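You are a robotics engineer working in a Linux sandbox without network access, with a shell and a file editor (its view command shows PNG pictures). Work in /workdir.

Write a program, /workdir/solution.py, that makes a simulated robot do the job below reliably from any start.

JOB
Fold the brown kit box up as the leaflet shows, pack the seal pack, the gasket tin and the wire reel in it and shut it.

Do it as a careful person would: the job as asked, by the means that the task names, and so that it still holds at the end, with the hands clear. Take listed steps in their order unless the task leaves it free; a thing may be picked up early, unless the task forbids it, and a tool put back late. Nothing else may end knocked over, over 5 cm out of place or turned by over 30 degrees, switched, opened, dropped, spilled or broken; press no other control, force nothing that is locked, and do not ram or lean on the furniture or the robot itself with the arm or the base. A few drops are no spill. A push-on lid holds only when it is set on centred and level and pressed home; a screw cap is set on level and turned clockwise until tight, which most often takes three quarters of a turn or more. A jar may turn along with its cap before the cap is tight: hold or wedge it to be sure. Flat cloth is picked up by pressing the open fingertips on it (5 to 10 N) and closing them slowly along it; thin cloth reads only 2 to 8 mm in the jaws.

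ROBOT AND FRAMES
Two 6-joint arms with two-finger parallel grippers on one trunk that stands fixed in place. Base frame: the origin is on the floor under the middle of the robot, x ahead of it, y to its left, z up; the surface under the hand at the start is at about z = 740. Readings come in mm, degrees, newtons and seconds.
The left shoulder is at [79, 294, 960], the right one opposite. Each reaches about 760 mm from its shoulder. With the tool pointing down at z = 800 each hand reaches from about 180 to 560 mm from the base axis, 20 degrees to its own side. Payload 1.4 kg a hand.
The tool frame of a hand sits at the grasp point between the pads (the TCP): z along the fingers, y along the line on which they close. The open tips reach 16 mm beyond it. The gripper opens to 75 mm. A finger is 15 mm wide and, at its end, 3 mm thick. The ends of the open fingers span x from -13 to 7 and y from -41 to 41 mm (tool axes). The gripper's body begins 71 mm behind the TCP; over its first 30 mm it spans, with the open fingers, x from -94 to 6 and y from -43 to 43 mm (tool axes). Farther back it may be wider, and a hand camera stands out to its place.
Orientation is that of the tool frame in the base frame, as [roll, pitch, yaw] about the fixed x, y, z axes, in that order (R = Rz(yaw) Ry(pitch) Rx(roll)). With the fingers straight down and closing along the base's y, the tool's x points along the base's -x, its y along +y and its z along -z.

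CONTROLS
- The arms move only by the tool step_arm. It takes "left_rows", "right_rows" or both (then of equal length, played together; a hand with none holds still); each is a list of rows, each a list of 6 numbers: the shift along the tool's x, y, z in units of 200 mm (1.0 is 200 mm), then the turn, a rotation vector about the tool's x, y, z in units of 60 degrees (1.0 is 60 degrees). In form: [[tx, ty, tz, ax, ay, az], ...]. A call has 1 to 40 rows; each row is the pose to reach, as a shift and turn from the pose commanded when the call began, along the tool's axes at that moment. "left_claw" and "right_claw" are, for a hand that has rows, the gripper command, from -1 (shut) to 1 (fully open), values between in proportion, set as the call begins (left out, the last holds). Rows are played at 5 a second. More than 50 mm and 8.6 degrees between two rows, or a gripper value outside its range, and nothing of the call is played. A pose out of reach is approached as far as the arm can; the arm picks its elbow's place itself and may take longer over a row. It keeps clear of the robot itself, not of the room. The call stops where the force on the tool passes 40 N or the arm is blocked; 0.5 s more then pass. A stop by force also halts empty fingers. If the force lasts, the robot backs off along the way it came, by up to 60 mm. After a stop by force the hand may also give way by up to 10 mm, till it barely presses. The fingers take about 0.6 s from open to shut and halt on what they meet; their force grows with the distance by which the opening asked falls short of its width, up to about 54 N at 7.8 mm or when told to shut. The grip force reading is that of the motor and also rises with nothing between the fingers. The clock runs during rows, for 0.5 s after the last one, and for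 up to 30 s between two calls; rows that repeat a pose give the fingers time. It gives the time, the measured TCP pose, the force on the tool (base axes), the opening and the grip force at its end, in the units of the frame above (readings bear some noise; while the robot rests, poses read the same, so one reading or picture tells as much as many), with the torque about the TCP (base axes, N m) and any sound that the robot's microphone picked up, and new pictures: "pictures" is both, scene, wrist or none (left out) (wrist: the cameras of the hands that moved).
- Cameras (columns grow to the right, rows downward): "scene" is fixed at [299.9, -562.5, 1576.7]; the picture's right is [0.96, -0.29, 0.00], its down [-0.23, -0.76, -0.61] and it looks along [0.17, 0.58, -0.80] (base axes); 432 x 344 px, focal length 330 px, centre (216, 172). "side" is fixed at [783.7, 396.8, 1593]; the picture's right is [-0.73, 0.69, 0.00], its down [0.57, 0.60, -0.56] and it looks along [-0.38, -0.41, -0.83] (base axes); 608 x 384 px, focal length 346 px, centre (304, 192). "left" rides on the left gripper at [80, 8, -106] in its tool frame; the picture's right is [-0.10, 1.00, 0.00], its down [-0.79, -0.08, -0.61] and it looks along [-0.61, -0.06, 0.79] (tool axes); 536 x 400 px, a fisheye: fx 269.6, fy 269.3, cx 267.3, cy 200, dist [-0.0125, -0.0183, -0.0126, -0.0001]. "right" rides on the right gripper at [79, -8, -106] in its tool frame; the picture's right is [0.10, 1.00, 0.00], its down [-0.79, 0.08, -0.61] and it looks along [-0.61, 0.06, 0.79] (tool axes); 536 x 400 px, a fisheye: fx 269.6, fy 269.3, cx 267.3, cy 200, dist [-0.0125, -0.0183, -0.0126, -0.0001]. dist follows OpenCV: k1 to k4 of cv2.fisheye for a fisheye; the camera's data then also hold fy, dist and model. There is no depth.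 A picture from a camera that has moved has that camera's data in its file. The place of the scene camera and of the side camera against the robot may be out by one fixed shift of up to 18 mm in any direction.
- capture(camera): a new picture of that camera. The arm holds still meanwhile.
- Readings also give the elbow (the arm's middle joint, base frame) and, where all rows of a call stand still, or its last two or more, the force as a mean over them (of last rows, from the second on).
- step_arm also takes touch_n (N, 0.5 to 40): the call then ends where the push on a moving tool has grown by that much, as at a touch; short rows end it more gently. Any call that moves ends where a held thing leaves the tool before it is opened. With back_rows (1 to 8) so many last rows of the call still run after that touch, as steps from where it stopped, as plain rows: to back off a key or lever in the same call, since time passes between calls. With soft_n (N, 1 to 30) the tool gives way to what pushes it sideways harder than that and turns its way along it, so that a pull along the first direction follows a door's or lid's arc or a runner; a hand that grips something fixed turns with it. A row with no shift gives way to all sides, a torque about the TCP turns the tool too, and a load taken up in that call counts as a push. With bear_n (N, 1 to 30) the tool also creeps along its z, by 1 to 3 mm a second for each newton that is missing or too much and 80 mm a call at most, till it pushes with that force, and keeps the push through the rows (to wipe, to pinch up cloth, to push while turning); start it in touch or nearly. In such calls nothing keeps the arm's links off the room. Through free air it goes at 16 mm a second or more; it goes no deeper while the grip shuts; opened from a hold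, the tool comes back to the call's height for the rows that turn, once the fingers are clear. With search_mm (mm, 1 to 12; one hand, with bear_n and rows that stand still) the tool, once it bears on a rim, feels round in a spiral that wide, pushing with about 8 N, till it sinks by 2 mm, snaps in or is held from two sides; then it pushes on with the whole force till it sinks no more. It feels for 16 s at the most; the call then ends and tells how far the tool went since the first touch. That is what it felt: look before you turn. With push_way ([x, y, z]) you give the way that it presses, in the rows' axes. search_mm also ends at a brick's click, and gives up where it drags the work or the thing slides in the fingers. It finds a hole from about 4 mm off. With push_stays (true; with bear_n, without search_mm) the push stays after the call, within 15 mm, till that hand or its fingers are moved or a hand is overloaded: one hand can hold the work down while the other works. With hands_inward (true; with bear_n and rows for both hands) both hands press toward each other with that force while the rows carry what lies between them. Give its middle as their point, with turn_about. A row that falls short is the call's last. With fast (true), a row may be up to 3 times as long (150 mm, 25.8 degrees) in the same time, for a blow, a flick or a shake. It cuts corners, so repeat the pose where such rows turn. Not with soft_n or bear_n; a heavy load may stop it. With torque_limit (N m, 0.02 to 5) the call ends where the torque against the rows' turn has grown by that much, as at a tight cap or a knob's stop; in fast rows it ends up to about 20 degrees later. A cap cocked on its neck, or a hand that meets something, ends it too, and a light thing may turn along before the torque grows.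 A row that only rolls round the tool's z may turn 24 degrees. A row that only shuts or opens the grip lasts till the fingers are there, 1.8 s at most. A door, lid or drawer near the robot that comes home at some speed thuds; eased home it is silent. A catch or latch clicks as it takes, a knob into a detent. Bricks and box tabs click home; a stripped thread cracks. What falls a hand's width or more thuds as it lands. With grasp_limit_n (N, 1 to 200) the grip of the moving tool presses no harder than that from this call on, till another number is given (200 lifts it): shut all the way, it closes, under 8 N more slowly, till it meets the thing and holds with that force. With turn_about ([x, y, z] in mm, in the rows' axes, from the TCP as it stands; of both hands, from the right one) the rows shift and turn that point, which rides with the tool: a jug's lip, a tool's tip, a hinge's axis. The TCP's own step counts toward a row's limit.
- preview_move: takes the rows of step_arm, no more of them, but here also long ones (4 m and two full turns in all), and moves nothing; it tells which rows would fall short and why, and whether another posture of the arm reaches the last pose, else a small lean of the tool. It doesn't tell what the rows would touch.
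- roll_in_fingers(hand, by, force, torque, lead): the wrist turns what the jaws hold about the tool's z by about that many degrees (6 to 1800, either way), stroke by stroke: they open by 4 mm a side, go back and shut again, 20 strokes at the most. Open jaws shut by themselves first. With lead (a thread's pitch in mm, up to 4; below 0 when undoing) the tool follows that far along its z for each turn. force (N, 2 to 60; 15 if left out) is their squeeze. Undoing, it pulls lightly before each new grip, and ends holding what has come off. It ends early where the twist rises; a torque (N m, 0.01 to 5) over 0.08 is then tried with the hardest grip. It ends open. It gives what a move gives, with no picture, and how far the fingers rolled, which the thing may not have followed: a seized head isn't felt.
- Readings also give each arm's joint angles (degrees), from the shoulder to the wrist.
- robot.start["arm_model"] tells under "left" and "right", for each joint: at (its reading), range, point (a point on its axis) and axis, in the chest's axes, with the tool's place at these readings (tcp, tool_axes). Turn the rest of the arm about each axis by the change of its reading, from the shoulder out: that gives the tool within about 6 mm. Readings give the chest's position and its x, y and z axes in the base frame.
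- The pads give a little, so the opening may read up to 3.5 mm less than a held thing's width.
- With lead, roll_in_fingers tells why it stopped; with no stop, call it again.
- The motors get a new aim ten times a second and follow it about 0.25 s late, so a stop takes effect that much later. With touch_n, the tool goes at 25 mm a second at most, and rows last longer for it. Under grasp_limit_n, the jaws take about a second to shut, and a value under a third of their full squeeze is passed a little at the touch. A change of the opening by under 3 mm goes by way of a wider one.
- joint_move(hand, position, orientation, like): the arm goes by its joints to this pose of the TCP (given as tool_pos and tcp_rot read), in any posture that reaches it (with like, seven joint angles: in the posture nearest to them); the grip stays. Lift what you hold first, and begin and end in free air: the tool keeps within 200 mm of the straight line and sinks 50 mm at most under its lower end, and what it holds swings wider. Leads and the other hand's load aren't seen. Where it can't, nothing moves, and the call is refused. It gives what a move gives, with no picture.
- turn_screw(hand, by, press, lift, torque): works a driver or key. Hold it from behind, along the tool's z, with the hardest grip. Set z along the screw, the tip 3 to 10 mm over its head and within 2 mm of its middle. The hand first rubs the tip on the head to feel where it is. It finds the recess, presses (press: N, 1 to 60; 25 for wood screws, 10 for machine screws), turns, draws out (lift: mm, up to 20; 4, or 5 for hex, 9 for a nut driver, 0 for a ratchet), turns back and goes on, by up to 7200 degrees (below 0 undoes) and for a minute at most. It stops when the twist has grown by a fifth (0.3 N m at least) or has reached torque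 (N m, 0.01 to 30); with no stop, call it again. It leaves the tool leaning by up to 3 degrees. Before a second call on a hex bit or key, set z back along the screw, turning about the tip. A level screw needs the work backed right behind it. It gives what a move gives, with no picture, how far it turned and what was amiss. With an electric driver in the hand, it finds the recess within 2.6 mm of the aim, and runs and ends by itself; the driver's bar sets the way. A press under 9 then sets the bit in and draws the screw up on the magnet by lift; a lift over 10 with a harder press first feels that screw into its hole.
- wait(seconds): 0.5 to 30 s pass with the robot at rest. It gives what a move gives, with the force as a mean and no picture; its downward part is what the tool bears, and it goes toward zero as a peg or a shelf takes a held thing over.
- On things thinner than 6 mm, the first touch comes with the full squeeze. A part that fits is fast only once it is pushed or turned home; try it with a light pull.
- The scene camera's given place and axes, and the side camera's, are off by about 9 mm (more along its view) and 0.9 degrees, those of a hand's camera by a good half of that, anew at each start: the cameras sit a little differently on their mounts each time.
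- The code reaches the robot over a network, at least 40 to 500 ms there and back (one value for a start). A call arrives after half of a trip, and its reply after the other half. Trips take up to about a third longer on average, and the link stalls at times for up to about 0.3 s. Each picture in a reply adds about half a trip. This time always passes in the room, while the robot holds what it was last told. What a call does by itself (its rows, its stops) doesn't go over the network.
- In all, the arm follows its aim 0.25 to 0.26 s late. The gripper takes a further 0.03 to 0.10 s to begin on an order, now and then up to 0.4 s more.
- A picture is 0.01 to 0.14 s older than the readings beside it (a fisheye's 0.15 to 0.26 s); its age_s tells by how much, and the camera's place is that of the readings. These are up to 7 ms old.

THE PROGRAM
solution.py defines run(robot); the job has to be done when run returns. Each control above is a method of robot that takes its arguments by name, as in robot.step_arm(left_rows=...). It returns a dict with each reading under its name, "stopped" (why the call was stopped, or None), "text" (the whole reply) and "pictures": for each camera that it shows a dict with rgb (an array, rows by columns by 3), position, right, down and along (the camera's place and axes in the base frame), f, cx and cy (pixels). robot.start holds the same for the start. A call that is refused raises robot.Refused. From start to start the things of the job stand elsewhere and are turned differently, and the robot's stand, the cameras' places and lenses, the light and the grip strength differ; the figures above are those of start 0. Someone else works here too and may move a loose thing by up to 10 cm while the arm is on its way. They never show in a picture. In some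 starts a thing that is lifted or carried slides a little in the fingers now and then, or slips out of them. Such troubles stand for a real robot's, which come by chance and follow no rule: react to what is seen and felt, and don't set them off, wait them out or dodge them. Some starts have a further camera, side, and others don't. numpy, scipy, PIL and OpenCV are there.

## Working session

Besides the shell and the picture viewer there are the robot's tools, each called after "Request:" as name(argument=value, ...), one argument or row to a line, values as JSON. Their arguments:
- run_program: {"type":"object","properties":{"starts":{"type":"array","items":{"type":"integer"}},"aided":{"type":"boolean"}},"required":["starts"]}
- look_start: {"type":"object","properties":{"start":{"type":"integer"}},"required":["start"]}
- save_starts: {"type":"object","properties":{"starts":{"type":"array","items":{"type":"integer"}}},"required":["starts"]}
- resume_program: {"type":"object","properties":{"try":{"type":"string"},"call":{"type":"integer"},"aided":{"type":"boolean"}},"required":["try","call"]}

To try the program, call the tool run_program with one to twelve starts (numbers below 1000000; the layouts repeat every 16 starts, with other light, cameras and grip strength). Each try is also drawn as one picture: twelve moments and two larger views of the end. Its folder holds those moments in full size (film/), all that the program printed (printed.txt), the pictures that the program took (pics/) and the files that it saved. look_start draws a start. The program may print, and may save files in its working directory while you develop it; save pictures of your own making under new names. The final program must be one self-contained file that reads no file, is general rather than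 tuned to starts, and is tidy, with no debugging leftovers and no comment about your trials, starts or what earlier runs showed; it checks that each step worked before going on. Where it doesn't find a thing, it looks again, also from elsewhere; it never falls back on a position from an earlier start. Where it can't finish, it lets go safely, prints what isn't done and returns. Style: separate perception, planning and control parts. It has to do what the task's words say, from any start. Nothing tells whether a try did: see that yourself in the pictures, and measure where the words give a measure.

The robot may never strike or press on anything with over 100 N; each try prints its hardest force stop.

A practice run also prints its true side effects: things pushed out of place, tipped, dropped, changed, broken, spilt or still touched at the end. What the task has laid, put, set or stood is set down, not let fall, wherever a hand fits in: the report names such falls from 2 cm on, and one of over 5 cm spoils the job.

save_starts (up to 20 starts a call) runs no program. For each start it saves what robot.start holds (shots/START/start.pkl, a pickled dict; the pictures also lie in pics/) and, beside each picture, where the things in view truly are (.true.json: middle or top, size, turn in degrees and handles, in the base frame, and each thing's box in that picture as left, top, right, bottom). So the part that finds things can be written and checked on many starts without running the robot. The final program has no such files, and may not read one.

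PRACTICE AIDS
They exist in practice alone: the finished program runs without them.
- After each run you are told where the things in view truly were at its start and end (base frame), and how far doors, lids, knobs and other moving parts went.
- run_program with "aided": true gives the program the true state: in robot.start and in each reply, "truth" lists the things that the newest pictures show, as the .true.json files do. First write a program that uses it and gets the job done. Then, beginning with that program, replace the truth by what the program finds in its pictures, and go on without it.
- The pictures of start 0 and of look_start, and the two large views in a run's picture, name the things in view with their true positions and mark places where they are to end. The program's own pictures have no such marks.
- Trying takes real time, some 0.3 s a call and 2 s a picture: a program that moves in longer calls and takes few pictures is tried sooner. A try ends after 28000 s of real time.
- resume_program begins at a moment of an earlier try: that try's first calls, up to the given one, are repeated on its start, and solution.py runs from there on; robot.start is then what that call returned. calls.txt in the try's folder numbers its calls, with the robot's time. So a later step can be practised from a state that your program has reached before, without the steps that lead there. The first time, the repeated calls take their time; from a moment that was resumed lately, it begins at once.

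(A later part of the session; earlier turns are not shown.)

```bash
cd /workdir && cat src/50_views.py src/52_folds.py src/65_eyes.py src/67_scene.py
```

```text
# ---------------------------------------------------------------- planning: where the hands go

def hand_pose(frame, place, along, camera_side, point=TIP, force=None):
    """The tool pose that puts a point of the fingers at a place; all is given in a frame."""
    R = tool_axes(along, camera_side)
    pose = frame @ Pose(np.asarray(place, float) - R @ point, R)
    return pose if force is None else Push(pose, frame.R @ force, point)


def view(frame, u, v, z, lean_u, lean_v, swing):
    """A pose for looking; the camera is swung anticlockwise from the robot's side of the hand."""
    return hand_pose(frame, (u, v, z), (lean_u, lean_v, -1), turn(Z, swing) @ -X)


def view_pair(frame, u, v, z, lean_u, lean_v, swing):
    """Mirrored poses for both hands, leaning inwards and with the cameras swung outwards."""
    return {hand: view(frame, u, m * v, z, lean_u, -m * lean_v, -m * swing) for hand, m in zip(HANDS, (1, -1))}


def survey_views(shift=0):
    """High views that together cover the table."""
    frame = table_pose(400 + shift, -50, 0)
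    return [view_pair(frame, *values) for values in
            ((0, 400, 200, 0.1, 0, 90), (20, 200, 190, 0.15, 0.2, 80), (10, 170, 220, 0.45, 0, 0))]


def calibration_views(blank):
    """Varied close views of the flat blank."""
    frame = table_pose(max(blank["x"], 420), blank["y"] - 30, 0)
    return [view_pair(frame, *values) for values in
            ((-40, 120, 130, 0.1, 0.6, 50), (20, 120, 110, 0.4, 0.5, 10), (-80, 130, 110, 0.1, 0.2, -30),
             (-80, 110, 90, -0.1, 0.9, 70), (-50, 150, 160, 0.1, 0.1, 70))]


def box_views(box):
    """Pairs of views from which the box can be measured, the best first."""
    if box["back wall"] + box["lid"] > 100:
        pairs = (((30, 110, 140, 0, -0.5, -80), (-40, -130, 180, 0.15, 0.3, -30)),
                 ((-60, 150, 120, 0.3, -0.7, 0), (-10, -150, 130, 0, 0.5, -20)))
    elif box["back wall"] + box["lid"] > 22:
        pairs = (((-40, 20, 140, 0.1, -0.6, -50), (-80, -250, 200, 0.3, 0.15, 0)),
                 ((-80, -60, 125, 0.3, -0.6, 10), (20, -250, 240, 0.2, 0.2, 70)))
    else:
        pairs = (((-90, 130, 125, 0.1, -0.4, -20), (30, -130, 120, 0.1, 0.25, 70)),
                 ((20, 130, 130, 0, -0.5, -60), (-80, -160, 110, 0.2, 0.1, -10)))
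    frame = table_pose(np.clip(box["x"], 385, 470), box["y"], 0)
    return [{hand: view(frame, *values) for hand, values in zip(HANDS, pair)} for pair in pairs]


def hand_for(place):
    return "left" if place.p[1] > -50 else "right"


def item_views(place):
    """Two views from just above an item."""
    (x, y), hand = place.p[:2], hand_for(place)
    outwards = Y if hand == "left" else -Y
    frame = table_pose(max(x - 15, 300), y, 0)
    return [{hand: hand_pose(frame, 95 * Z + shift, (0.15, 0, -1), outwards), other_hand(hand): None}
            for shift in (0, (50 if x < 480 else -50) * X - 40 * outwards)]


class Pin:
    """Shut fingers that press a flat panel onto the table."""

    def __init__(self, hand, u, v, along, camera_side=-X, force=18, floor=CARD):
        self.hand, self.other = hand, other_hand(hand)
        self.place, self.along, self.camera_side, self.force = vec(u, v, floor), along, camera_side, force

    def over(self, frame, height):
        return hand_pose(frame, self.place + height * Z, self.along, self.camera_side)

    def pressing(self, frame, along_u=0, along_v=0):
        return Push(self.over(frame, 0), frame.R @ (along_u, along_v, -self.force))


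def drag_pins(box):
    """Two pins, far apart on the front wall and the back wall while these lie flat, and else on the base."""
    front = (120, (0.1, -0.4, -1), Y) if box["front wall"] < 4 else (24, (0.08, -0.27, -1), -X)
    back = (-105, (0.1, 0.4, -1), -Y) if box["back wall"] < 4 and box["lid"] < 25 else (-42, (0.1, 0.37, -1), -X)
    return Pin("left", 0, *front, force=6), Pin("right", 0, *back, force=6)


def jaw(offset):
    """The tip of one finger, this far from the middle of the jaws."""
    return vec(3, offset, 16)


def astride(box, v, z, tilt, offset=0, force=None, lean=0.1, u=0):
    """Jaws that close along v, tilted to point towards the front, with one tip at v, z."""
    return hand_pose(box.pose, (u, v, z), (lean, sin(tilt), -cos(tilt)), -X, jaw(offset), force and (0, *force))


def on_panel(box, name, angles, place, along, camera_side, point=TIP):
    """A hand that rides with a panel; it is described on the flat blank."""
    return hand_pose(box.pose @ panel_pose(name, angles), place, along, camera_side, point)


def backed_off(pose, distance):
    return pose @ Pose((0, 0, -distance))


def flap_height(box):
    return box.panels["flap"]((0, -323.5, 0))[2] - TABLE_Z


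def lid_lift(box, angle, push):
    """A fingertip that pushes on the edge of the flap, so that friction carries it up with the finger."""
    radius = 242 - angle ** 2 / 200
    force = (push * cos(angle) + sin(angle), cos(angle) - push * sin(angle))
    return astride(box, -81.5 - radius * cos(angle), radius * sin(angle), 10, -38, force)


def lid_handle(box, angle, push=0, lift=0, bend=0):
    """A pinch on the flap of the raised lid."""
    up, tip = vec(0, -cos(angle), sin(angle)), vec(0, -cos(angle + bend), sin(angle + bend))
    return hand_pose(box.pose, vec(-20, -130.5, 1.5) + 153 * up + 14 * tip, 0.1 * X - tip, -X,
                     force=lift * np.cross(up, X) - push * up)


def way_to_handle(box):
    """A path on which the open jaws get round the flap. A lid that is still low is scooped up by the lower finger."""
    if box["lid"] > 25:
        entry = lid_handle(box, box["lid"], bend=box["flap"])
        return [backed_off(entry, 55), entry, lid_handle(box, max(57, box["lid"]))]
    low = np.clip(flap_height(box) - 14, 6, 16)
    return [astride(box, v, z, 45, -38) for v, z in ((-340, 30), (-335, low), (-305, low), (-290, 50))] + [lid_handle(box, 57)]


def is_creased(box, s):
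    return box[side(s)] > 13


def lid_lever(box, s, angle, lean, push=0):
    """The pinch on the upright lid while it rolls the blank about the crease of one side."""
    crease = vec(s * 86.5, 0, 1.5)
    arm = turn(Y, s * angle) @ (vec(-20, -130.5, 168.5) - crease)
    return hand_pose(box.pose, crease + arm, (sin(lean), 0, -cos(lean)), -X, force=s * push * np.cross(Y, unit(arm) * (1, 0, 1)))


class SideSweep:
    """One finger of the left hand that lifts a side and pushes it over."""

    OPENING = 50

    def __init__(self, box, s):
        self.box, self.s = box, s
        self.along = vec(0.1 if s == FAR else 0.15, -0.6, -1)

    def finger(self, place, force=None):
        camera_side = (-0.1 if self.s == FAR else 0, 0.6, 0)
        return hand_pose(self.box.pose, place, self.along, camera_side, (6, self.s * self.OPENING / 2, 16), force)

    def axes(self, angle):
        """The directions in which the side folds on, in which it rises, and of its crease."""
        return np.column_stack([(-self.s * sin(angle), 0, cos(angle)), (self.s * cos(angle), 0, sin(angle)), Y])

    def on_side(self, angle, offset):
        return vec(self.s * 86.5, 35, 1.5) + self.axes(angle) @ offset

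    def outside(self, u, v, z):
        return self.finger((self.s * u, v, z))

    def lifting(self, angle):
        force = (-self.s * np.interp(angle, (22, 45, 90), (6, 4, 3)), 0, np.interp(angle, (22, 60, 90), (1.5, 1, 0)))
        return self.finger(self.on_side(angle, (-1.5, 49, 0)) + 14 * unit(self.along), force)

    def folding(self, angle, gap=0):
        return self.finger(self.on_side(angle, (-2 - gap, 37, -7))), self.box.pose.R @ self.axes(angle)


def ear_grip(box, s, t, angle):
    """A pinch from above on an ear of an upright side."""
    reach, camera_side, leans = (44, t, (0.35, 0.3, 0.15)) if s == FAR else (27, -t, (0.1, -0.05, -0.1))
    return on_panel(box, ear(s, t), {side(s): 86, ear(s, t): angle}, (s * 108.5, t * (78.2 + reach), 1.5),
                    (-s, -t * np.interp(angle, (0, 90, 140), leans), 0), camera_side * Y)


def tipping_grip(box, angle, lift=0):
    """A pinch on the near side while it tips the box about the crease of the front wall."""
    crease, R = vec(0, 81.5, 1.5), turn(X, -angle)
    return hand_pose(box.pose, crease + R @ (vec(-89, -35, 28) - crease), turn(X, -0.2 * angle) @ (0.1, 0.2, -1), -Y,
                     force=lift * R @ Z)


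def front_lift(box, angle, push):
    """A fingertip behind the inner wall while the front wall rises."""
    v, z = 81.5 + 86 * cos(angle) + 2 * sin(angle), 1.5 + 86 * sin(angle) - 2 * cos(angle)
    return astride(box, v, z, -np.interp(angle, (60, 90), (40, 20)), 25, (-push * sin(angle), push * cos(angle)))


def front_fold(box, angle):
    """The same fingertip while it bends the inner wall over the upright front wall, and the axes of its push."""
    out, onward = vec(0, cos(angle), sin(angle)), vec(0, -sin(angle), cos(angle))
    _, v, z = vec(0, 81.5, 50.4) + 38 * out - 3 * onward
    return astride(box, v, z, -20, 25), box.pose.R @ np.column_stack([onward, out, X])


def on_front(box, v, z, tilt=0, offset=0, force=None):
    """The left hand at the front wall, off its middle, which leaves room for the right one."""
    return astride(box, v, z, tilt, offset, force, u=32)


def wall_roll(box):
    """Openings and paths with which the inner finger rolls the inner wall down. The outer one ends behind the front wall.

    An inner wall that is well creased would slip from under the finger, so the outer one first stands the front wall up.
    """
    def stroke(opening, finger, *stops):
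        return opening, [on_front(box, v, z, tilt, finger * opening / 2, force) for v, z, tilt, force in stops]

    down = (36, 40, 0, (0, -5)), (38, 26, 0, (1, -5))
    if box["front wall"] > 85:
        return [stroke(52, BACK, (42, 95, 0, None), (41, 53, 0, (0, -4)), *down)]
    if box["wall top"] + box["inner wall"] < 54:
        return [stroke(52, BACK, (132, 80, -28, None), (108, 84, -28, (-1, 0)), (80, 88, -26, (-1.5, 0)), (52, 82, -22, (-2, -1)),
                       (41, 68, -14, (-2, -4)), (37, 53, -6, (-0.5, -5)), *down)]
    behind = 92 + 44 * cos(box["front wall"])
    return [stroke(75, FRONT, (behind + 6, 75, -55, None), (behind, 30, -55, None), (87, 30, -55, (-2.5, 0))),
            stroke(46, FRONT, (84.5, 32, -55, (-3, 0)), (84.5, 32, -45, (-3, 0)), (84.5, 34, -30, (-2.5, -3)),
                   (84.5, 31, -16, (-1, -4.5)), (84.5, 27, 0, (0, -5)))]


def over_front(box, v, z, press=0, tilt=64):
    """Shut fingers that reach over the front wall from inside. They are rolled so that their lowest edge is about level."""
    along = vec(0.15, sin(tilt), -cos(tilt))
    return hand_pose(box.pose, (-48, v, z), along, turn(unit(along), 30) @ -X, force=-press * Z)


def flap_grip(box, wall, lid, flap, u):
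    """A pinch on the flap at these angles of the back wall, the lid and the flap."""
    return on_panel(box, "flap", {"back wall": wall, "lid": lid, "flap": flap}, (u, -298, 1.5), (0.1, 1, 0), -X)


def wing_grip(box, s, angle, flipped=False):
    """A pinch on a wing from its front end. Flipped, the hand is turned over, which suits the end of the far wing's fold."""
    lean, camera_side = (40, s) if flipped else (10 if s == NEAR else np.interp(angle, (0, 30, 75), (-14, -8, 10)), -s)
    return on_panel(box, wing(s), {**box.values, wing(s): angle}, (s * (110 if flipped else 112), -245 if flipped else -248, 1.5),
                    (-s * sin(lean), cos(lean), 0), camera_side * X)


def wing_entry(box, s, angle, flipped):
    """The jaws round a wing where it rests, already turned for a pinch at another angle."""
    grip, resting = wing_grip(box, s, angle, flipped), wing_grip(box, s, box[wing(s)], flipped)
    return grip.shifted(resting(TIP) - grip(TIP) - s * 10 * sin(angle - box[wing(s)]) * box.pose.R[:, 0])


def under_lid(box, v, z, force=None):
    """The right hand behind the box, as flat as the table lets it lie."""
    return astride(box, v, z, 70, 0, force, 0.15)


def way_under_lid(box):
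    """It begins close behind the flap and steeper, which keeps the wrist off what stands beside the work place."""
    rear = min(box.pose.inverse()(box.panels["flap"](PANELS["flap"].outline))[:, 1].min(), -270)
    return [astride(box, rear - 20, 40, 55, lean=0.25), astride(box, rear + 10, 24, 62, lean=0.2),
            under_lid(box, -235, 36), under_lid(box, -186, 82)]


LID_OPENING = 72


def lid_press(box, slope, force, v=-80):
    """Open jaws with one fingertip on the back wall and the other on the lid, which rises at this slope."""
    tilt = slope + math.degrees(math.asin((1.5 + 16.4 * cos(slope)) / (LID_OPENING + 3)))
    pose = astride(box, v, 34, tilt, -LID_OPENING / 2, lean=0.15 * cos(tilt) + 0.05)
    return Push(pose, box.pose.R @ (0, *force), jaw(LID_OPENING / 2))


def flap_guide(box, v, force=None):
    """Shut fingers just above the front wall, tilted so that the face which meets the flap is upright."""
    return astride(box, v, 66, -17, -3, force)


class Eyes:
    """Takes pictures with the hand cameras, and learns their colours and their true places."""

    def __init__(self, arms):
        self.arms = arms
        self.white = dict.fromkeys(HANDS, (1, 1, 1))
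        self.card_tint = dict.fromkeys(HANDS, 0.27)
        self.groups = []

    def shoot(self, hand):
        picture = self.arms.call("capture", camera=hand)["pictures"][hand]
        return Shot(hand, picture, self.arms.kinematics[hand].posture(self.arms.joints(hand)), self.arms.spheres())

    def develop(self, shot):
        pose = self.arms.kinematics[shot.hand].camera_pose(shot.posture)
        camera = Camera(shot.picture, pose, self.white[shot.hand], self.card_tint[shot.hand])
        centres, radii = shot.robot
        apart = np.linalg.norm(centres - pose.p, axis=1) > radii + 25
        camera.robot = centres[apart], radii[apart]
        return camera

    def look(self, hand):
        return self.develop(self.shoot(hand))

    def tour(self, views):
        """Pictures from a list of views. Each has a pose for both hands, or None for one that is to keep out of the way."""
        shots = []
        for poses in views:
            self.arms.travel(poses, dict.fromkeys(poses, 75), hold=2)
            shots += [self.shoot(hand) for hand, pose in poses.items() if pose]
        return shots

    def look_round(self, views):
        return [self.develop(shot) for shot in self.tour(views)]

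    def learn_colours(self, shots):
        """Balances the cameras' colours, and gives the flat blank as they roughly show it (None if they don't)."""
        for hand in HANDS:
            self.white[hand] = white_of([Camera(shot.picture) for shot in shots if shot.hand == hand])
        blank, match = find_blank([self.develop(shot) for shot in shots])
        for hand in HANDS:
            self.card_tint[hand] = card_tint_of([self.develop(shot) for shot in shots if shot.hand == hand], blank)
        return blank if match > 0.2 else None

    def learn_arms(self, shots, blank):
        """Calibrates the arms on pictures of the flat blank, and gives its place (None if they disagree)."""
        sightings = [s for s in (sight_blank(shot, self.develop(shot), blank) for shot in shots) if s]
        if any(sum(s.hand == hand for s in sightings) < 2 for hand in HANDS):
            return None
        errors, blank, misfit = calibrate(self.arms.kinematics, self.groups + [sightings])
        if misfit > 2:
            return None
        self.groups.append(sightings)
        for hand, kinematics in self.arms.kinematics.items():
            kinematics.errors = errors[hand]
            cameras = [self.develop(shot) for shot in shots if shot.hand == hand]
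            kinematics.tool_in_camera = locate_tool(cameras, kinematics.mount) or kinematics.tool_in_camera
        return blank


class Scene:
    """What is known of the box, the items and the table. It is kept up to date by looking."""

    def __init__(self, arms):
        self.arms, self.eyes = arms, Eyes(arms)
        self.box = self.table = None
        self.places = {}
        self.fixed = ()

    def update(self, box=None, but=None):
        self.box = box or self.box
        self.arms.router.avoid(self.box, self.table, {item: place for item, place in self.places.items() if item != but})

    def survey(self):
        """Finds the blank, the items and the free part of the table."""
        shots = []
        for shift in (0, 60, -40):
            shots += self.eyes.tour(survey_views(shift))
            rough = self.eyes.learn_colours(shots)
            blank = rough and self.eyes.learn_arms(shots, rough)
            if blank:
                break
        else:
            raise Failed("the flat blank was not found")
        self.update(blank)
        cameras = [self.eyes.develop(shot) for shot in shots]
        for item in ITEMS:
            self.places[item] = find_item(cameras, item)[0]
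            cameras += self.locate(item)
        self.table = Table(cameras, blank, self.places)
        self.update()

    def calibrate(self):
        """Learns the arms' errors precisely, round the place where the blank now lies."""
        for _ in range(2):
            blank = self.eyes.learn_arms(self.eyes.tour(calibration_views(self.box)), self.box)
            if blank:
                return self.update(blank)
            self.inspect()
        raise Failed("the hand cameras do not agree on the blank")

    def locate(self, item):
        """Looks at an item from close by, searching the table if it is not where it was. Gives the last pictures."""
        for guess in self.guesses(item):
            for _ in range(3):
                cameras, place, match = self.close_look(item, guess)
                if match < 0.4:
                    break
                self.places[item] = place
                self.update()
                if place.gap(guess)[0] < 45:
                    return cameras
                guess = place
        raise Failed(f"the {item.name} was not found")

    def guesses(self, item):
        """Where an item was last, and then where views of the whole table show its colours or its edges."""
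        yield self.places[item]
        for shift in (0, 60, -40):
            cameras = self.eyes.look_round(survey_views(shift))
            place, match = find_item(cameras, item)
            if match > 0.15:
                yield place
            if self.table:
                yield EdgeMatcher(cameras, item).find(free_spots(item, self.places, self.table))[0]

    def close_look(self, item, guess):
        """Pictures of the surroundings of a guess, the item's best place in them, and how well it matches there."""
        cameras = []
        for poses in item_views(guess):
            cameras += self.eyes.look_round([poses])
            found = [find_item(cameras, item, guess.p[:2], (130, 130))]
            if found[0][1] > 0.5:
                return cameras, *found[0]
        if self.table:
            spots = free_spots(item, self.places, self.table)
            found.append(EdgeMatcher(cameras, item).find(spots[np.abs(spots - guess.p).max(1) < 130]))
        return cameras, *max(found, key=lambda option: option[1])

    def inspect(self, expected=None, done=None):
        """Measures the box. Some of its values may have changed, presumably to those expected.

        If it does not look done at first sight, it gets a second look from elsewhere.
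        """
        before, expected, cameras = self.box, expected or {}, []
        self.update(before.changed(expected))
        for poses in box_views(self.box) + survey_views()[1:]:
            cameras += self.eyes.look_round([poses])
            fit = measure_box(cameras, before, expected, self.fixed)
            if fit.quality > 0.7 - 0.04 * len(cameras):
                self.update(fit.box)
                if done is None or done(fit.box) or len(cameras) > 2:
                    return
        raise Failed("the box is not in a state that can be made out")
```

```bash
cd /workdir && cat dev/rig.py dev/e.py dev/dry2.py dev/dry3.py; cat dev/ed.py; grep -n "def apart" -A22 dev/lib.py
```

```text
import pickle, time, base64, io, sys, zlib
np.set_printoptions(precision=1, suppress=True, linewidth=170)
TN={'right side':'near side','left side':'far side','right front ear':'near front ear','left front ear':'far front ear','right back ear':'near back ear','left back ear':'far back ear','front wall':'front wall','wall top':'wall top','inner wall':'inner wall','back wall':'back wall','lid':'lid','lid flap':'flap','right lid wing':'near wing','left lid wing':'far wing'}
AB=dict(zip(TN.values(),'nS fS nFE fFE nBE fBE FW WT IW BW LID FL nW fW'.split()))
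def say(*a,**k):
    if DEV[0]:
        with open('dev.txt','a') as f: print(*a,file=f,**k)
    else: print(*a,**k)
DEV=[False]
class _P(pickle.Pickler):
    def persistent_id(s,o):
        if isinstance(o,Proxy): return 'ROBOT'
        return o.__name__ if isinstance(o,(type,type(vec))) and globals().get(o.__name__) is o and o.__module__==Pose.__module__ else None
class _U(pickle.Unpickler):
    def persistent_load(s,p): return s.robot if p=='ROBOT' else globals()[p]
def dumps(o): b=io.BytesIO(); _P(b).dump(o); return b.getvalue()
def loads(b,robot=None): u=_U(io.BytesIO(b)); u.robot=robot; return u.load()
Item.__module__=Shot.__module__=Sighting.__module__=Pose.__module__
class Proxy:
    """counts calls, keeps truth, prints odd reply lines"""
    def __init__(s,robot,calls=0): s.robot=robot; s.start=robot.start; s.Refused=robot.Refused; s.calls=calls; s.truth={}; s.clock=0; s.note(robot.start)
    def note(s,rep):
        s.clock=rep.get('clock',s.clock)
        for t in rep.get('truth') or []: s.truth[t['name']]=dict(t,call=s.calls)
    def __getattr__(s,control):
        def call(**kw):
            rep=getattr(s.robot,control)(**kw); s.calls+=1; s.note(rep)
            if control!='capture':
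                extra=[l[:110] for l in rep['text'].split('\n') if not l.startswith(('left_','right_','chest','clock','left joints','right joints','stops so far','hardest press'))]
                if extra: say('  #',s.calls,extra)
            return rep
        return call
    def box(s,since=0):
        b=s.truth.get('brown kit box')
        if not b: return {}
        v=dict(x=b['centre'][0],y=b['centre'][1],yaw=b['yaw']%360-180)
        v.update({n:s.truth['brown kit box '+k]['now'] for k,n in TN.items() if s.truth.get('brown kit box '+k,{'call':-1})['call']>=since})
        return v
LOG=[]
_shoot=Eyes.shoot
def shoot(s,hand):
    shot=_shoot(s,hand); r=s.arms.robot
    LOG.append(dict(call=r.calls,shot=shot,truth=dict(r.truth),box=r.box(),pose=s.arms.kinematics[hand].camera_pose(shot.posture),white=s.white[hand],tint=s.card_tint[hand],tool=s.arms.tool(hand))); return shot
Eyes.shoot=shoot
_cal=calibrate
def calibrate(k,g):
    r=_cal(k,g); say('calib',[len(x) for x in g],'misfit %.2f'%r[2]); return r
def dump(): open('log.pkl','wb').write(dumps(LOG))
def xyy(b): return vec(b['x'],b['y'],b['yaw'])

INS=[]; FITS=[]
_ins=Scene.inspect; _fit=Fit.__init__
def fit_init(s,*a,**k): _fit(s,*a,**k); FITS.append(s)
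Fit.__init__=fit_init
def inspect(s,expected=None,done=None):
    r=s.arms.robot; n=len(LOG); before=s.box; c=r.calls; FITS.clear()
    try: _ins(s,expected,done)
    finally:
        T=r.box(c); q=[f.quality for f in FITS if f.box is s.box]
        INS.append(dict(shots=list(range(n,len(LOG))),before=before,expected=expected or {},fixed=s.fixed,box=s.box,truth=r.box()))
        show=[k for k in Box.NAMES[3:] if k in (expected or {}) or k in T and abs(T[k]-s.box[k])>3.5]
        say(f'[{r.calls}] t{r.clock:.0f} n{len(LOG)-n} q%.2f'%(q[0] if q else -max(f.quality for f in FITS)),'at %.0f,%.0f,%.1f'%tuple(xyy(s.box)),
            'err %.1f,%.1f,%.1f'%tuple(xyy(s.box)-xyy(r.box())) if T else '',' '.join(f"{AB[k]}={s.box[k]:.0f}/{T.get(k,np.nan):.0f}" for k in show))
Scene.inspect=inspect
_loc=Scene.locate
def locate(s,item):
    n=len(LOG); c=_loc(s,item); t=s.arms.robot.truth.get(item.name)
    say(f'[{s.arms.robot.calls}] n{len(LOG)-n}',item.name,s.places[item].p[:2],'true',t and vec(*t['centre'])); return c
Scene.locate=locate
_mi=Mishap.__init__
def mi(s,*a):
    _mi(s,*a); f=sys._getframe(1); ch=[]
    while f and len(ch)<4: ch.append(f'{f.f_code.co_name}:{f.f_lineno}'); f=f.f_back
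    say('  MISHAP',a,ch)
Mishap.__init__=mi
def dump(): open('log.pkl','wb').write(dumps(LOG)); open('ins.pkl','wb').write(dumps(INS))
def dev_run(robot,last=99,hook=None):
    import traceback
    DEV[0]=True; r=Proxy(robot); k=0; t0=time.time()
    if 'STATE' in globals():
        job,k,r.calls,r.truth=loads(STATE,r)
        for o,d in DEFAULTS(job):
            for n,v in d.items(): vars(o).setdefault(n,v)
    else: job=Job(r)
    try:
        JOB[:]=job,k
        if hook: hook(job)
        for k,(name,step) in list(enumerate(job.steps()))[k:last+1]:
            JOB[:]=job,k; save(f'state_{k}'); say(f'== {k} {name} call {r.calls} real {time.time()-t0:.0f}'); step()
        else: k+=1; JOB[:]=job,k; save(f'state_{k}')
    except Exception as e:
        say(traceback.format_exc()[-900:] if not isinstance(e,Failed) else ('FAILED',e))
    say(f'== end {k} call {r.calls} clock {r.clock:.0f} real {time.time()-t0:.0f}'); print('reached',k); dump()
_anchor=Arms.anchor
def anchor(s,h):
    g=s.read(h).gap(s.commanded[h]); _anchor(s,h); say('  anchor',h,vec(*g),vec(*s.read(h).gap(s.commanded[h])),h in s.adrift)
Arms.anchor=anchor
_travel=Arms.travel
def travel(s,goals,*a,**k):
    _travel(s,goals,*a,**k)
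    for h in goals:
        g=s.read(h).gap(s.commanded[h])
        if g[0]>8 or g[1]>4: say('  GAP',s.robot.calls,h,vec(*g))
Arms.travel=travel
TR=[]; DIGITS=[0]
def trace(job,names,cam='scene',split=False):
    A=job.arms; r=A.robot; orig=A.follow; first=[]
    def snap(tag):
        c=r.calls; pic=r.capture(camera=cam)['pictures'][cam]['rgb']; T=r.box(c+1); TR.append(pic); B=job.scene.box.pose.inverse()
        if not first: first.append(xyy(r.box()))
        say(f'  T{len(TR)-1} [{c}] {tag}',' '.join(f"{AB[n]}{T[n]:.{DIGITS[0]}f}" for n in names if n in T),"d",xyy(r.box())-first[0],'z%.0f'%(r.truth['brown kit box']['centre'][2]-741),
            *([JOB[0].folder.on_lid()[1:].round()] if "lid" in names else []),*[f"{h[0].upper()} {B(A.tool(h)(TIP)).round()} w{A.opening(h):.0f} F{np.round(A.readings[h+'_contact_force'])}" for h in HANDS if B(A.tool(h)(TIP))[2]<160])
        open('trace.pkl','wb').write(dumps(TR))
    def follow(paths,openings=None,step=30,hold=0,**o):
        n=max(len(p) for p in paths.values()); tag=sys._getframe(1).f_code.co_name
        if tag in ('travel','withdraw','pin','unpin'): return orig(paths,openings,step,hold,**o)
        for k in range(n if split and n else 1):
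            try: orig({h:p[k:k+1] for h,p in paths.items()} if split else paths,openings,step,hold if not split or k>=n-1 else 0,**o)
            finally: snap(tag)
    A.follow=follow
_ins2=Scene.inspect
def inspect2(s,*a,**k):
    _ins2(s,*a,**k)
    if JOB: save(f'at_{s.arms.robot.calls}')
def save(name):
    A=JOB[0].arms; r=A.robot; f=vars(A).pop('follow',None); open(name+'.pkl','wb').write(dumps((*JOB,r.calls,r.truth)))
    if f: A.follow=f
Scene.inspect=inspect2; JOB=[]
def DEFAULTS(job): return []
def traced(method,names,cam='scene',split=False,times=1):
    f=getattr(Folder,method); n=[0]
    def g(s,*a):
        n[0]+=1
        if n[0]<=times: trace(JOB[0],names,cam,split)
        try: return f(s,*a)
        finally: vars(s.arms).pop('follow',None)
    setattr(Folder,method,g)
DROP=[None]; PACKING=[None]
_play=Arms.play
def play(s,commands,openings,step,hold,options):
    h=next(iter(commands))
    if DROP[0] is None or step!=48 or not len(s.loads[h]): return _play(s,commands,openings,step,hold,options)
    rng,B=DROP[0]; DROP[0]=None; P=[s.commanded[h]]+commands[h]; d=s.tool(h).p-s.read(h).p; c=[]; wide=rng.choice((20,20,200))
    for k in range(len(P)-1):
        for t in np.arange(0,1,.05):
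            p=P[k].towards(P[k+1],t); u,v,z=B.inverse()(p.p+d)
            if abs(max(abs(u)-86,v-80))<wide: c.append((k,p,vec(u,v,z)))
    if not c: return _play(s,commands,openings,step,hold,options)
    k,p,uvz=c[rng.integers(len(c))]; say('DROP at',uvz)
    _play(s,{h:P[1:k+1]+[p]},{},step,0,{}); _play(s,{h:[p]},{h:75},step,2,{})
    raise Mishap('dropped')
Arms.play=play
_handle=Job.handle
def handle(s,item,*a):
    if PACKING[0]: DROP[0]=PACKING[0],s.scene.box.pose
    try: _handle(s,item,*a)
    except Failed as e:
        if not PACKING[0]: raise
        s.arms.robot.capture(camera='scene'); t=s.arms.robot.truth[item.name]; say('FAILED',e,vec(*t['centre']),t.get('tilt',0))
    DROP[0]=None
Job.handle=handle
_cl=Scene.close_look
def close_look(s,item,guess):
    c,p,m=_cl(s,item,guess); t=s.arms.robot.truth[item.name]
    if len(c)>1: say('  close',len(LOG),guess.p[:2],'->',p and p(item.height/2*Z),'%.2f'%m,'standing' if p and is_standing(p) else '','true',vec(*t['centre']),'tilt',t.get('tilt',0))
    return c,p,m
Scene.close_look=close_look
_cf=EdgeMatcher.confirms
def confirms(s,place):
    say('  confirm %.2f'%s.scores(place(s.item.height/2*Z)+[vec(x,y,0) for x in range(-6,7) for y in range(-6,7)],[place.R]).max()); return _cf(s,place)
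EdgeMatcher.confirms=confirms
_tp=Packer.topple
def topple(s,item): say('  TOPPLE',item.name); _tp(s,item)
Packer.topple=topple
def tumble(job):
    A=job.arms; S=job.scene; rng=np.random.default_rng(int(abs(S.box['x'])*1000))
    def flip(hand,p,h0,h1):
        m=1 if hand=='left' else -1
        def at(lean,z): return hand_pose(Pose(p),(0,0,z),turn(X,m*lean)@-Z,turn(X,m*lean)@(m*Y),(0,0,6))
        a=-42
        A.travel({hand:at(a,h0/2+60),other_hand(hand):None},{hand:75})
        A.follow({hand:[at(a,h0/2+2)]},step=12,hold=2); A.follow({hand:[at(a,h0/2+2)]},{hand:0},hold=5,grasp_limit_n=40)
        A.follow({hand:[at(a,45),at(0,45),at(a+80,45),at(a+80,h1/2+2)]},step=10,hold=2)
        A.follow({hand:[at(a+80,h1/2+2)]},{hand:75},hold=3,grasp_limit_n=200); A.follow({hand:[at(a+80,110)]},step=15)
    for item in [ITEMS[k] for k in rng.permutation(3)[:2]]:
        home=S.places[item]; hand=hand_for(home); m=1 if hand=='left' else -1; long=rng.integers(2)
        try:
            job.packer.move(item,[S.box.pose@Pose((0,40 if m>0 else -200,CARD),turn(Z,y)) for y in ((0,180) if long else (90,-90))],35); S.locate(item); p=S.places[item].p+CARD*Z
            say('FLIP',item.name,long)
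            h=item.width if is_round(item) or long else item.length
            flip(hand,p,item.height,h)
        except Mishap: A.let_go()
        try:
            S.locate(item)
            job.handle(item,lambda q:q.gap(home)[0]<15,lambda:[Pose(home.p,turn(Z,y)@home.R) for y in range(0,360,30 if is_round(item) else 180)],35)
        except Failed as e: say('FAILED',e); raise
    S.inspect()
def start_drops(job): PACKING[0]=np.random.default_rng(int(abs(job.scene.box['x'])*1000))
def open_wing(job):
    rng=PACKING[0]; PACKING[0]=None; S=job.scene; F=job.folder; A=job.arms; S.inspect(job.attitude(wing(NEAR),wing(FAR),'flap')); box=S.box; s=rng.choice((NEAR,FAR,0))
    if not s or box['back wall']+box['lid']<24: return
    say('OPEN WING',s); now=box[wing(s)]; e=wing_entry(box,s,now,False)
    with F.pinned(left_pin(box,S.places),backed_off(e,70),36) as hand:
        A.follow({hand:[e]},step=15); F.pinch(hand,e); end=20 if s==NEAR else 10
        A.follow({hand:[wing_grip(box,s,a) for a in np.linspace(now,end,6)]},step=13); A.wait(2); F.release(hand,wing_grip(box,s,40),30,70)
def run(robot):
    steps=Job.steps
    Job.steps=lambda s: steps(s)[:3]+[('tumble',lambda: tumble(s))]+steps(s)[3:11]+[('drops',lambda: start_drops(s))]+steps(s)[11:12]+[('open',lambda: open_wing(s))]+steps(s)[12:]
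    dev_run(robot)
exec(open('/workdir/dev/dry.py').read())
def dry_from(run,state='state_3',kin=None):
    j=rd(run,state)[0]; i=int(run.split('start')[1])%16
    job=dry_job(i,0,0); A=job.arms; S=job.scene
    for h in HANDS:
        src=(rd(kin[h],state)[0] if kin else j).arms.kinematics[h]; K=A.kinematics[h]; K.errors,K.mount,K.tool_in_camera=src.errors,src.mount,src.tool_in_camera
    S.table=j.scene.table; S.places=j.scene.places; S.update(j.scene.box); A.clicks=0
    job.folder.press_tabs_=job.folder.press_tabs
    def pt(h): job.folder.press_tabs_(h); A.clicks=2
    job.folder.press_tabs=pt
    return job
def dry_all(job,ks=(3,4,5,6,7,8,9,10,13)):
    A=job.arms; S=job.scene; o=A.opening
    for k in ks:
        A.opening=(lambda h: min(o(h),9) if A.w[h]<=40 else o(h)) if k==7 else o
        if k==4: job.drag_to=lambda g: S.update(S.box.changed(dict(x=g.p[0],y=g.p[1],yaw=0)))
        try: job.steps()[k][1]()
        except Failed as e: print('failed',k,e)
    report()
exec(open('/workdir/dev/dry2.py').read())
UNIT=(vec(425,-640,740),vec(700,-530,850))
_c=DryArms.check
def check(s,**m):
    c,r=s.router.body('right',s.q['right'],hand_spheres(s.w['right'])); return _c(s,unit=(distance_to_block(c,*UNIT)-r).min(),**m)
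DryArms.check=check
_r=report
def report():
    _r()
    for k,d in STAT.items():
        if d['unit'][0]<45: print('   UNIT',k,'%.0f'%d['unit'][0],d['unit'][1:])
def sub(p,a,b,n=1):
    p='/workdir/'+p; s=open(p).read(); assert s.count(a)>=1,(p,a); open(p,'w').write(s.replace(a,b) if n==0 else s.replace(a,b,n))
def between(p,a,b,new):
    p='/workdir/'+p; s=open(p).read(); i=s.index(a); j=s.index(b,i) if b else len(s); open(p,'w').write(s[:i]+new+s[j:])
9:def apart(L,R,B=BOX,wl=0,wr=0):
10-    a=arm('left',L,wl,B); b=arm('right',R,wr,B); return round(RT.apart(a[1],b[1])),round(RT.apart(a[2],b[2]))
11-def room(h,T,w,B,ang=None,fingers=False):
12-    q,b,bc=arm(h,T,w,B); RT.blocks=[]
13-    if ang is not None: RT.avoid(Box(dict(ang,x=B.p[0],y=B.p[1],yaw=to_rotvec(B.R)[2])),None,{})
14-    sp=hand_spheres(w); keep=np.r_[(sp[:,2]<-50)|fingers,np.ones(10,bool)]
15-    stand=(distance_to_block(bc[0],*RT.STAND)-bc[1]).min()
16-    return round(RT.room((b[0][keep],b[1][keep]))),round(stand),round((B@T).gap(KIN[h].chain(q)[0])[1])
17-import json
18-def truth(i):
19-    T={}
20-    for f in glob.glob(f'/workdir/shots/{i}/**/*.true.json',recursive=True):
21-        d=json.load(open(f)); d=d if isinstance(d,list) else d['things']
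22-        for t in d: T[t['name']]=t
23-    return T
24-def show(ims,cols,name='a'):
25-    from PIL import Image
26-    ims=[Image.fromarray(np.clip(i if i.ndim==3 else np.dstack([i]*3),0,255).astype(np.uint8)) for i in ims]
27-    W=max(i.width for i in ims); H=max(i.height for i in ims); M=Image.new('RGB',(W*cols,H*((len(ims)+cols-1)//cols)))
28-    for k,im in enumerate(ims): M.paste(im,(k%cols*W,k//cols*H))
29-    M.save(f'/workdir/v/{name}.png')
30-def log(run): return pickle.load(open(glob.glob(f'/workdir/runs/{run}_*/log.pkl')[0],'rb'))
31-def draw(cam,box,eye=None,reach=3):
```

```bash
cd /workdir && ls runs | tail -12; grep -E -B3 -A3 "MISHAP|FAILED" runs/075_start84*/dev.txt | tail -40; echo ----; grep -E -A14 "== 5" runs/075_start78*/dev.txt; cat dev/dry.py; sed -n 1,8p dev/lib.py; sed -n 31,80p dev/lib.py
```

```text
074_start73
074_start74
075_start75
075_start76
075_start77
075_start78
075_start79
075_start80
075_start82
075_start84
075_start85
075_start86
[380] t962 n2 q0.75 at 411,32,-2.4 err -10.1,-16.8,-3.4 BW=27/26 LID=21/22 FL=0/-1
== 10 fold the wings call 380 real 1519
  # 385 ['stopped in row 2 (right hand): the held thing left the tool; the commanded pose is now the measured one']
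  MISHAP ('stopped in row 2 (right hand): the held thing left the tool; the commanded pose is now the measured one',) ['play:1678', 'play:2560', 'follow:1606', 'pinch:1878']
  anchor left [6.8 2. ] [3.5 0.5] False
  anchor right [2.4 0.3] [2.4 0.3] False
[397] t996 n4 q0.75 at 412,32,-2.5 err -9.9,-16.1,-3.5 BW=27/26 LID=22/23 nW=-1/2
  # 402 ['stopped in row 2 (right hand): the held thing left the tool; the commanded pose is now the measured one']
  MISHAP ('stopped in row 2 (right hand): the held thing left the tool; the commanded pose is now the measured one',) ['play:1678', 'play:2560', 'follow:1606', 'pinch:1878']
  anchor left [7.2 1.8] [3.7 0.6] False
  anchor right [1.9 0.3] [1.1 0.3] False
[414] t1030 n4 q0.75 at 412,32,-2.5 err -9.6,-17.3,-3.5 BW=28/26 LID=21/23 nW=-2/2
  # 419 ['stopped in row 2 (right hand): the held thing left the tool; the commanded pose is now the measured one']
  MISHAP ('stopped in row 2 (right hand): the held thing left the tool; the commanded pose is now the measured one',) ['play:1678', 'play:2560', 'follow:1606', 'pinch:1878']
  anchor left [6.2 1.8] [2.2 0.3] False
  anchor right [1.5 0.5] [1.5 0.5] False
[431] t1066 n4 q0.75 at 413,32,-2.4 err -9.3,-16.5,-3.4 BW=27/27 LID=22/23 nW=-1/2
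('FAILED', Failed('it did not work in 3 tries'))
== end 10 call 431 clock 1066 real 1684
----
== 5 raise the sides call 268 real 972
[287] t692 n2 q0.88 at 435,18,-2.2 err 6.3,1.9,-0.2 fS=81/81
[310] t761 n2 q0.87 at 437,19,-2.5 err 6.4,1.7,0.5 nS=80/81
== 6 fold the ears in call 310 real 1175
[324] t795 n2 q0.88 at 434,21,2.2 err 5.9,2.2,0.2 fS=81/81 fFE=86/83
[338] t828 n2 q0.86 at 437,25,-2.0 err 5.9,1.5,-0.0 nS=80/81 nFE=85/84
  # 343 ['stopped in row 20 (right hand): the held thing left the tool; the commanded pose is now the measured one']
  MISHAP ('stopped in row 20 (right hand): the held thing left the tool; the commanded pose is now the measured one',) ['play:1678', 'play:2560', 'follow:1606', 'fold_ear:1974']
  anchor left [0.8 1.1] [1.1 0.5] False
  anchor right [12.2  1.2] [5.1 0.6] False
[355] t861 n4 q0.81 at 429,79,-30.5 err 6.3,1.5,0.5 LID=17/20 fS=63/65 fBE=-2/-2
[369] t888 n4 q0.82 at 420,23,-11.7 err 3.1,0.0,0.3 
[381] t910 n4 q0.79 at 425,19,-9.1 err 6.1,0.3,-0.1 
[395] t932 n4 q0.80 at 425,18,-7.4 err 5.7,0.8,-0.4 
  # 400 ['stopped in row 17 (right hand): the held thing left the tool; the commanded pose is now the measured one']
exec(open('/workdir/dev/lib.py').read())
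import inspect as _i
class DryRobot:
    def __init__(s,i): s.start=start(i)
STAT={}
def note(**k):
    f=[x.function for x in _i.stack(0) if x.filename.endswith(('70_folder.py','75_packer.py','67_scene.py')) and x.function not in('pin','pinned','pinch','release','unpin','__enter__')]
    d=STAT.setdefault((f[-1] if f else '?')+TAG[0],{})
    ln=[x.lineno for x in _i.stack(0) if f and x.function==f[-1]]
    for n,v in k.items(): d[n]=min(d.get(n,(1e9,)),(v,ln[0] if ln else 0,str(KK[0])))
TAG=['']; KK=[0]
class DryArms(Arms):
    def __init__(s,r):
        Arms.__init__(s,r); s.q={h:Arms.joints(s,h) for h in HANDS}; s.qc=dict(s.q); s.w={h:75 for h in HANDS}; s.t=0
    def joints(s,h): return s.q[h]
    def opening(s,h): return s.w[h]
    def wait(s,t): s.t+=t
    def check(s,**more):
        b={h:s.router.body(h,s.q[h],hand_spheres(s.w[h])) for h in HANDS}; c={h:s.router.body(h,s.qc[h],hand_spheres(s.w[h])) for h in HANDS}
        big={h:(b[h][0][b[h][1]>12],b[h][1][b[h][1]>12]) for h in HANDS}
        lf=s.router.blocks[-1]
        note(apart=min(s.router.apart(b['left'],b['right']),s.router.apart(c['left'],c['right'])),stand=min((distance_to_block(x[0],*Router.STAND)-x[1]).min() for x in b.values()),
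             table=min((x[0][:,2]-740-x[1]).min() for x in big.values()),leaf=min((distance_to_block(lf[0](x[0]),*lf[1:])-x[1]).min() for x in b.values()),**more); return b
    def follow(s,paths,openings=None,step=30,hold=0,**o):
        for h,w in (openings or {}).items(): s.w[h]=max(w,2.6) if 'grasp_limit_n' not in o else max(w,40)
        for k in range(max(len(p) for p in paths.values())):
            KK[0]=k
            for h,p in paths.items():
                if k<len(p):
                    K=s.kinematics[h]; q=K.joints_for(p[k],s.q[h]); j=np.abs(q-s.q[h]).max(); s.q[h]=q; s.qc[h]=q+K.strain(q,p[k]); T=K.true_pose(q)
                    note(mm=-np.linalg.norm(T(TIP)-p[k](TIP)),deg=-T.gap(p[k])[1],twist=-abs(to_rotvec(T.R.T@p[k].R)[2]),jump=-j)
            s.check()
    def travel(s,goals,openings=None,hold=1):
        KK[0]='goal'; want=goals; goals={h:s.router.rest(h) if p is None else s.kinematics[h].joints_for(p) for h,p in goals.items()}
        sp={h:np.vstack([hand_spheres(max(s.w[h],(openings or {}).get(h,0))),s.loads[h]]) for h in HANDS}; plan=s.router.plan(s.q,goals,sp); s.w.update(openings or {})
        for h,p in want.items():
            if p: T=s.kinematics[h].true_pose(goals[h]); note(mm=-np.linalg.norm(T(TIP)-p(TIP)),deg=-T.gap(p)[1])
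        for k in range(len(plan['left'])):
            KK[0]=f't{k}/{len(plan["left"])}'; s.q={h:plan[h][k] for h in HANDS}; s.qc=dict(s.q); b=s.check(); note(trav=min(s.router.room(b[h]) for h in goals))
class T0:
    edge=(190,0); foot=(700,0); near_limit=Table.near_limit; far_limit=Table.far_limit; clutter=Region(np.zeros(Region.GRID.shape[:2])); not_bare=Region(Region.GRID[...,0]<220)
def dry_job(i,x,y,yaw=0,foot=(700,0),**ang):
    job=Job.__new__(Job); job.arms=A=DryArms(DryRobot(i)); job.scene=S=Scene(A); job.folder=Folder(A,S); job.packer=Packer(A,S)
    S.table=T0(); S.table.foot=foot; S.update(Box(dict(x=x,y=y,yaw=yaw,**ang))); STAT.clear()
    def ins(expected=None,done=None):
        S.update(S.box.changed(expected or {})); TAG[0]=''; A.travel(box_views(S.box)[0],dict.fromkeys(HANDS,75))
    S.inspect=ins; return job
def report():
    for k,d in STAT.items():
        lim=dict(apart=30,stand=10,table=4,leaf=8,mm=-2,deg=-6,twist=-4,jump=-45,trav=3,unit=-999); bad={n:f'{v[0]:.0f}@{v[1]}:{v[2]}' for n,v in d.items() if v[0]<lim[n]}
        if bad: print('  ',k,bad)
import glob
for f in sorted(glob.glob('/workdir/src/*.py'))+['/workdir/dev/rig.py']: exec(compile(open(f).read(),f,'exec'))
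def start(i): return pickle.load(open(f'/workdir/shots/{i}/start.pkl','rb'))
KIN={h:Kinematics(start(12),h) for h in HANDS}; BOX=table_pose(430,20,0)
RT=Router(KIN)
def arm(h,T,w,B,q=None):
    k=KIN[h]; P=Push(B@T,B.R@T.force,T.point); q=k.joints_for(P,q); qc=q+k.strain(q,P); sp=hand_spheres(w)
    return q,RT.body(h,q,sp),RT.body(h,qc,sp)
def draw(cam,box,eye=None,reach=3):
    im=np.clip(cam.rgb,0,255).astype(np.uint8).copy(); c=Contour(cam,box,eye or cam.pose); o=c.offsets(cam,reach)
    for p,a,k in zip(c.pixels,c.contrast!=0,o):
        cv2.circle(im,(int(round(p[0]*4)),int(round(p[1]*4))),4,((0,80,255) if a else (0,200,0)) if abs(k)<1.6 else (255,0,0),-1,cv2.LINE_AA,2)
    return im
def cardim(cam): return np.dstack([(cam.card+1)*127]*2+[np.where(cam.clear>0,(cam.card+1)*127,120)])
def rd(run,name='log'): return loads(open(f'/workdir/runs/{run}/{name}.pkl','rb').read())
def cam_of(e,eyes=None):
    if eyes: return eyes.develop(e['shot'])
    c=Camera(e['shot'].picture,e['pose'],e['white'],e['tint']); ce,ra=e['shot'].robot; k=np.linalg.norm(ce-c.pose.p,axis=1)>ra+25; c.robot=ce[k],ra[k]; return c
def true_to_mine(run):
    eyes=rd(run,'state_b'); L=rd(run); e,b,m=_cal(eyes.arms.kinematics,eyes.groups); return eyes,L,b.pose@Box(L[-1]['box']).pose.inverse()
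def ins_cams(run,cache={}):
    if run not in cache: cache[run]=rd(run),rd(run,'ins')
    L,I=cache[run]; return [(i,[cam_of(L[k]) for k in i['shots']],L[i['shots'][-1]]['call']) for i in I]
```

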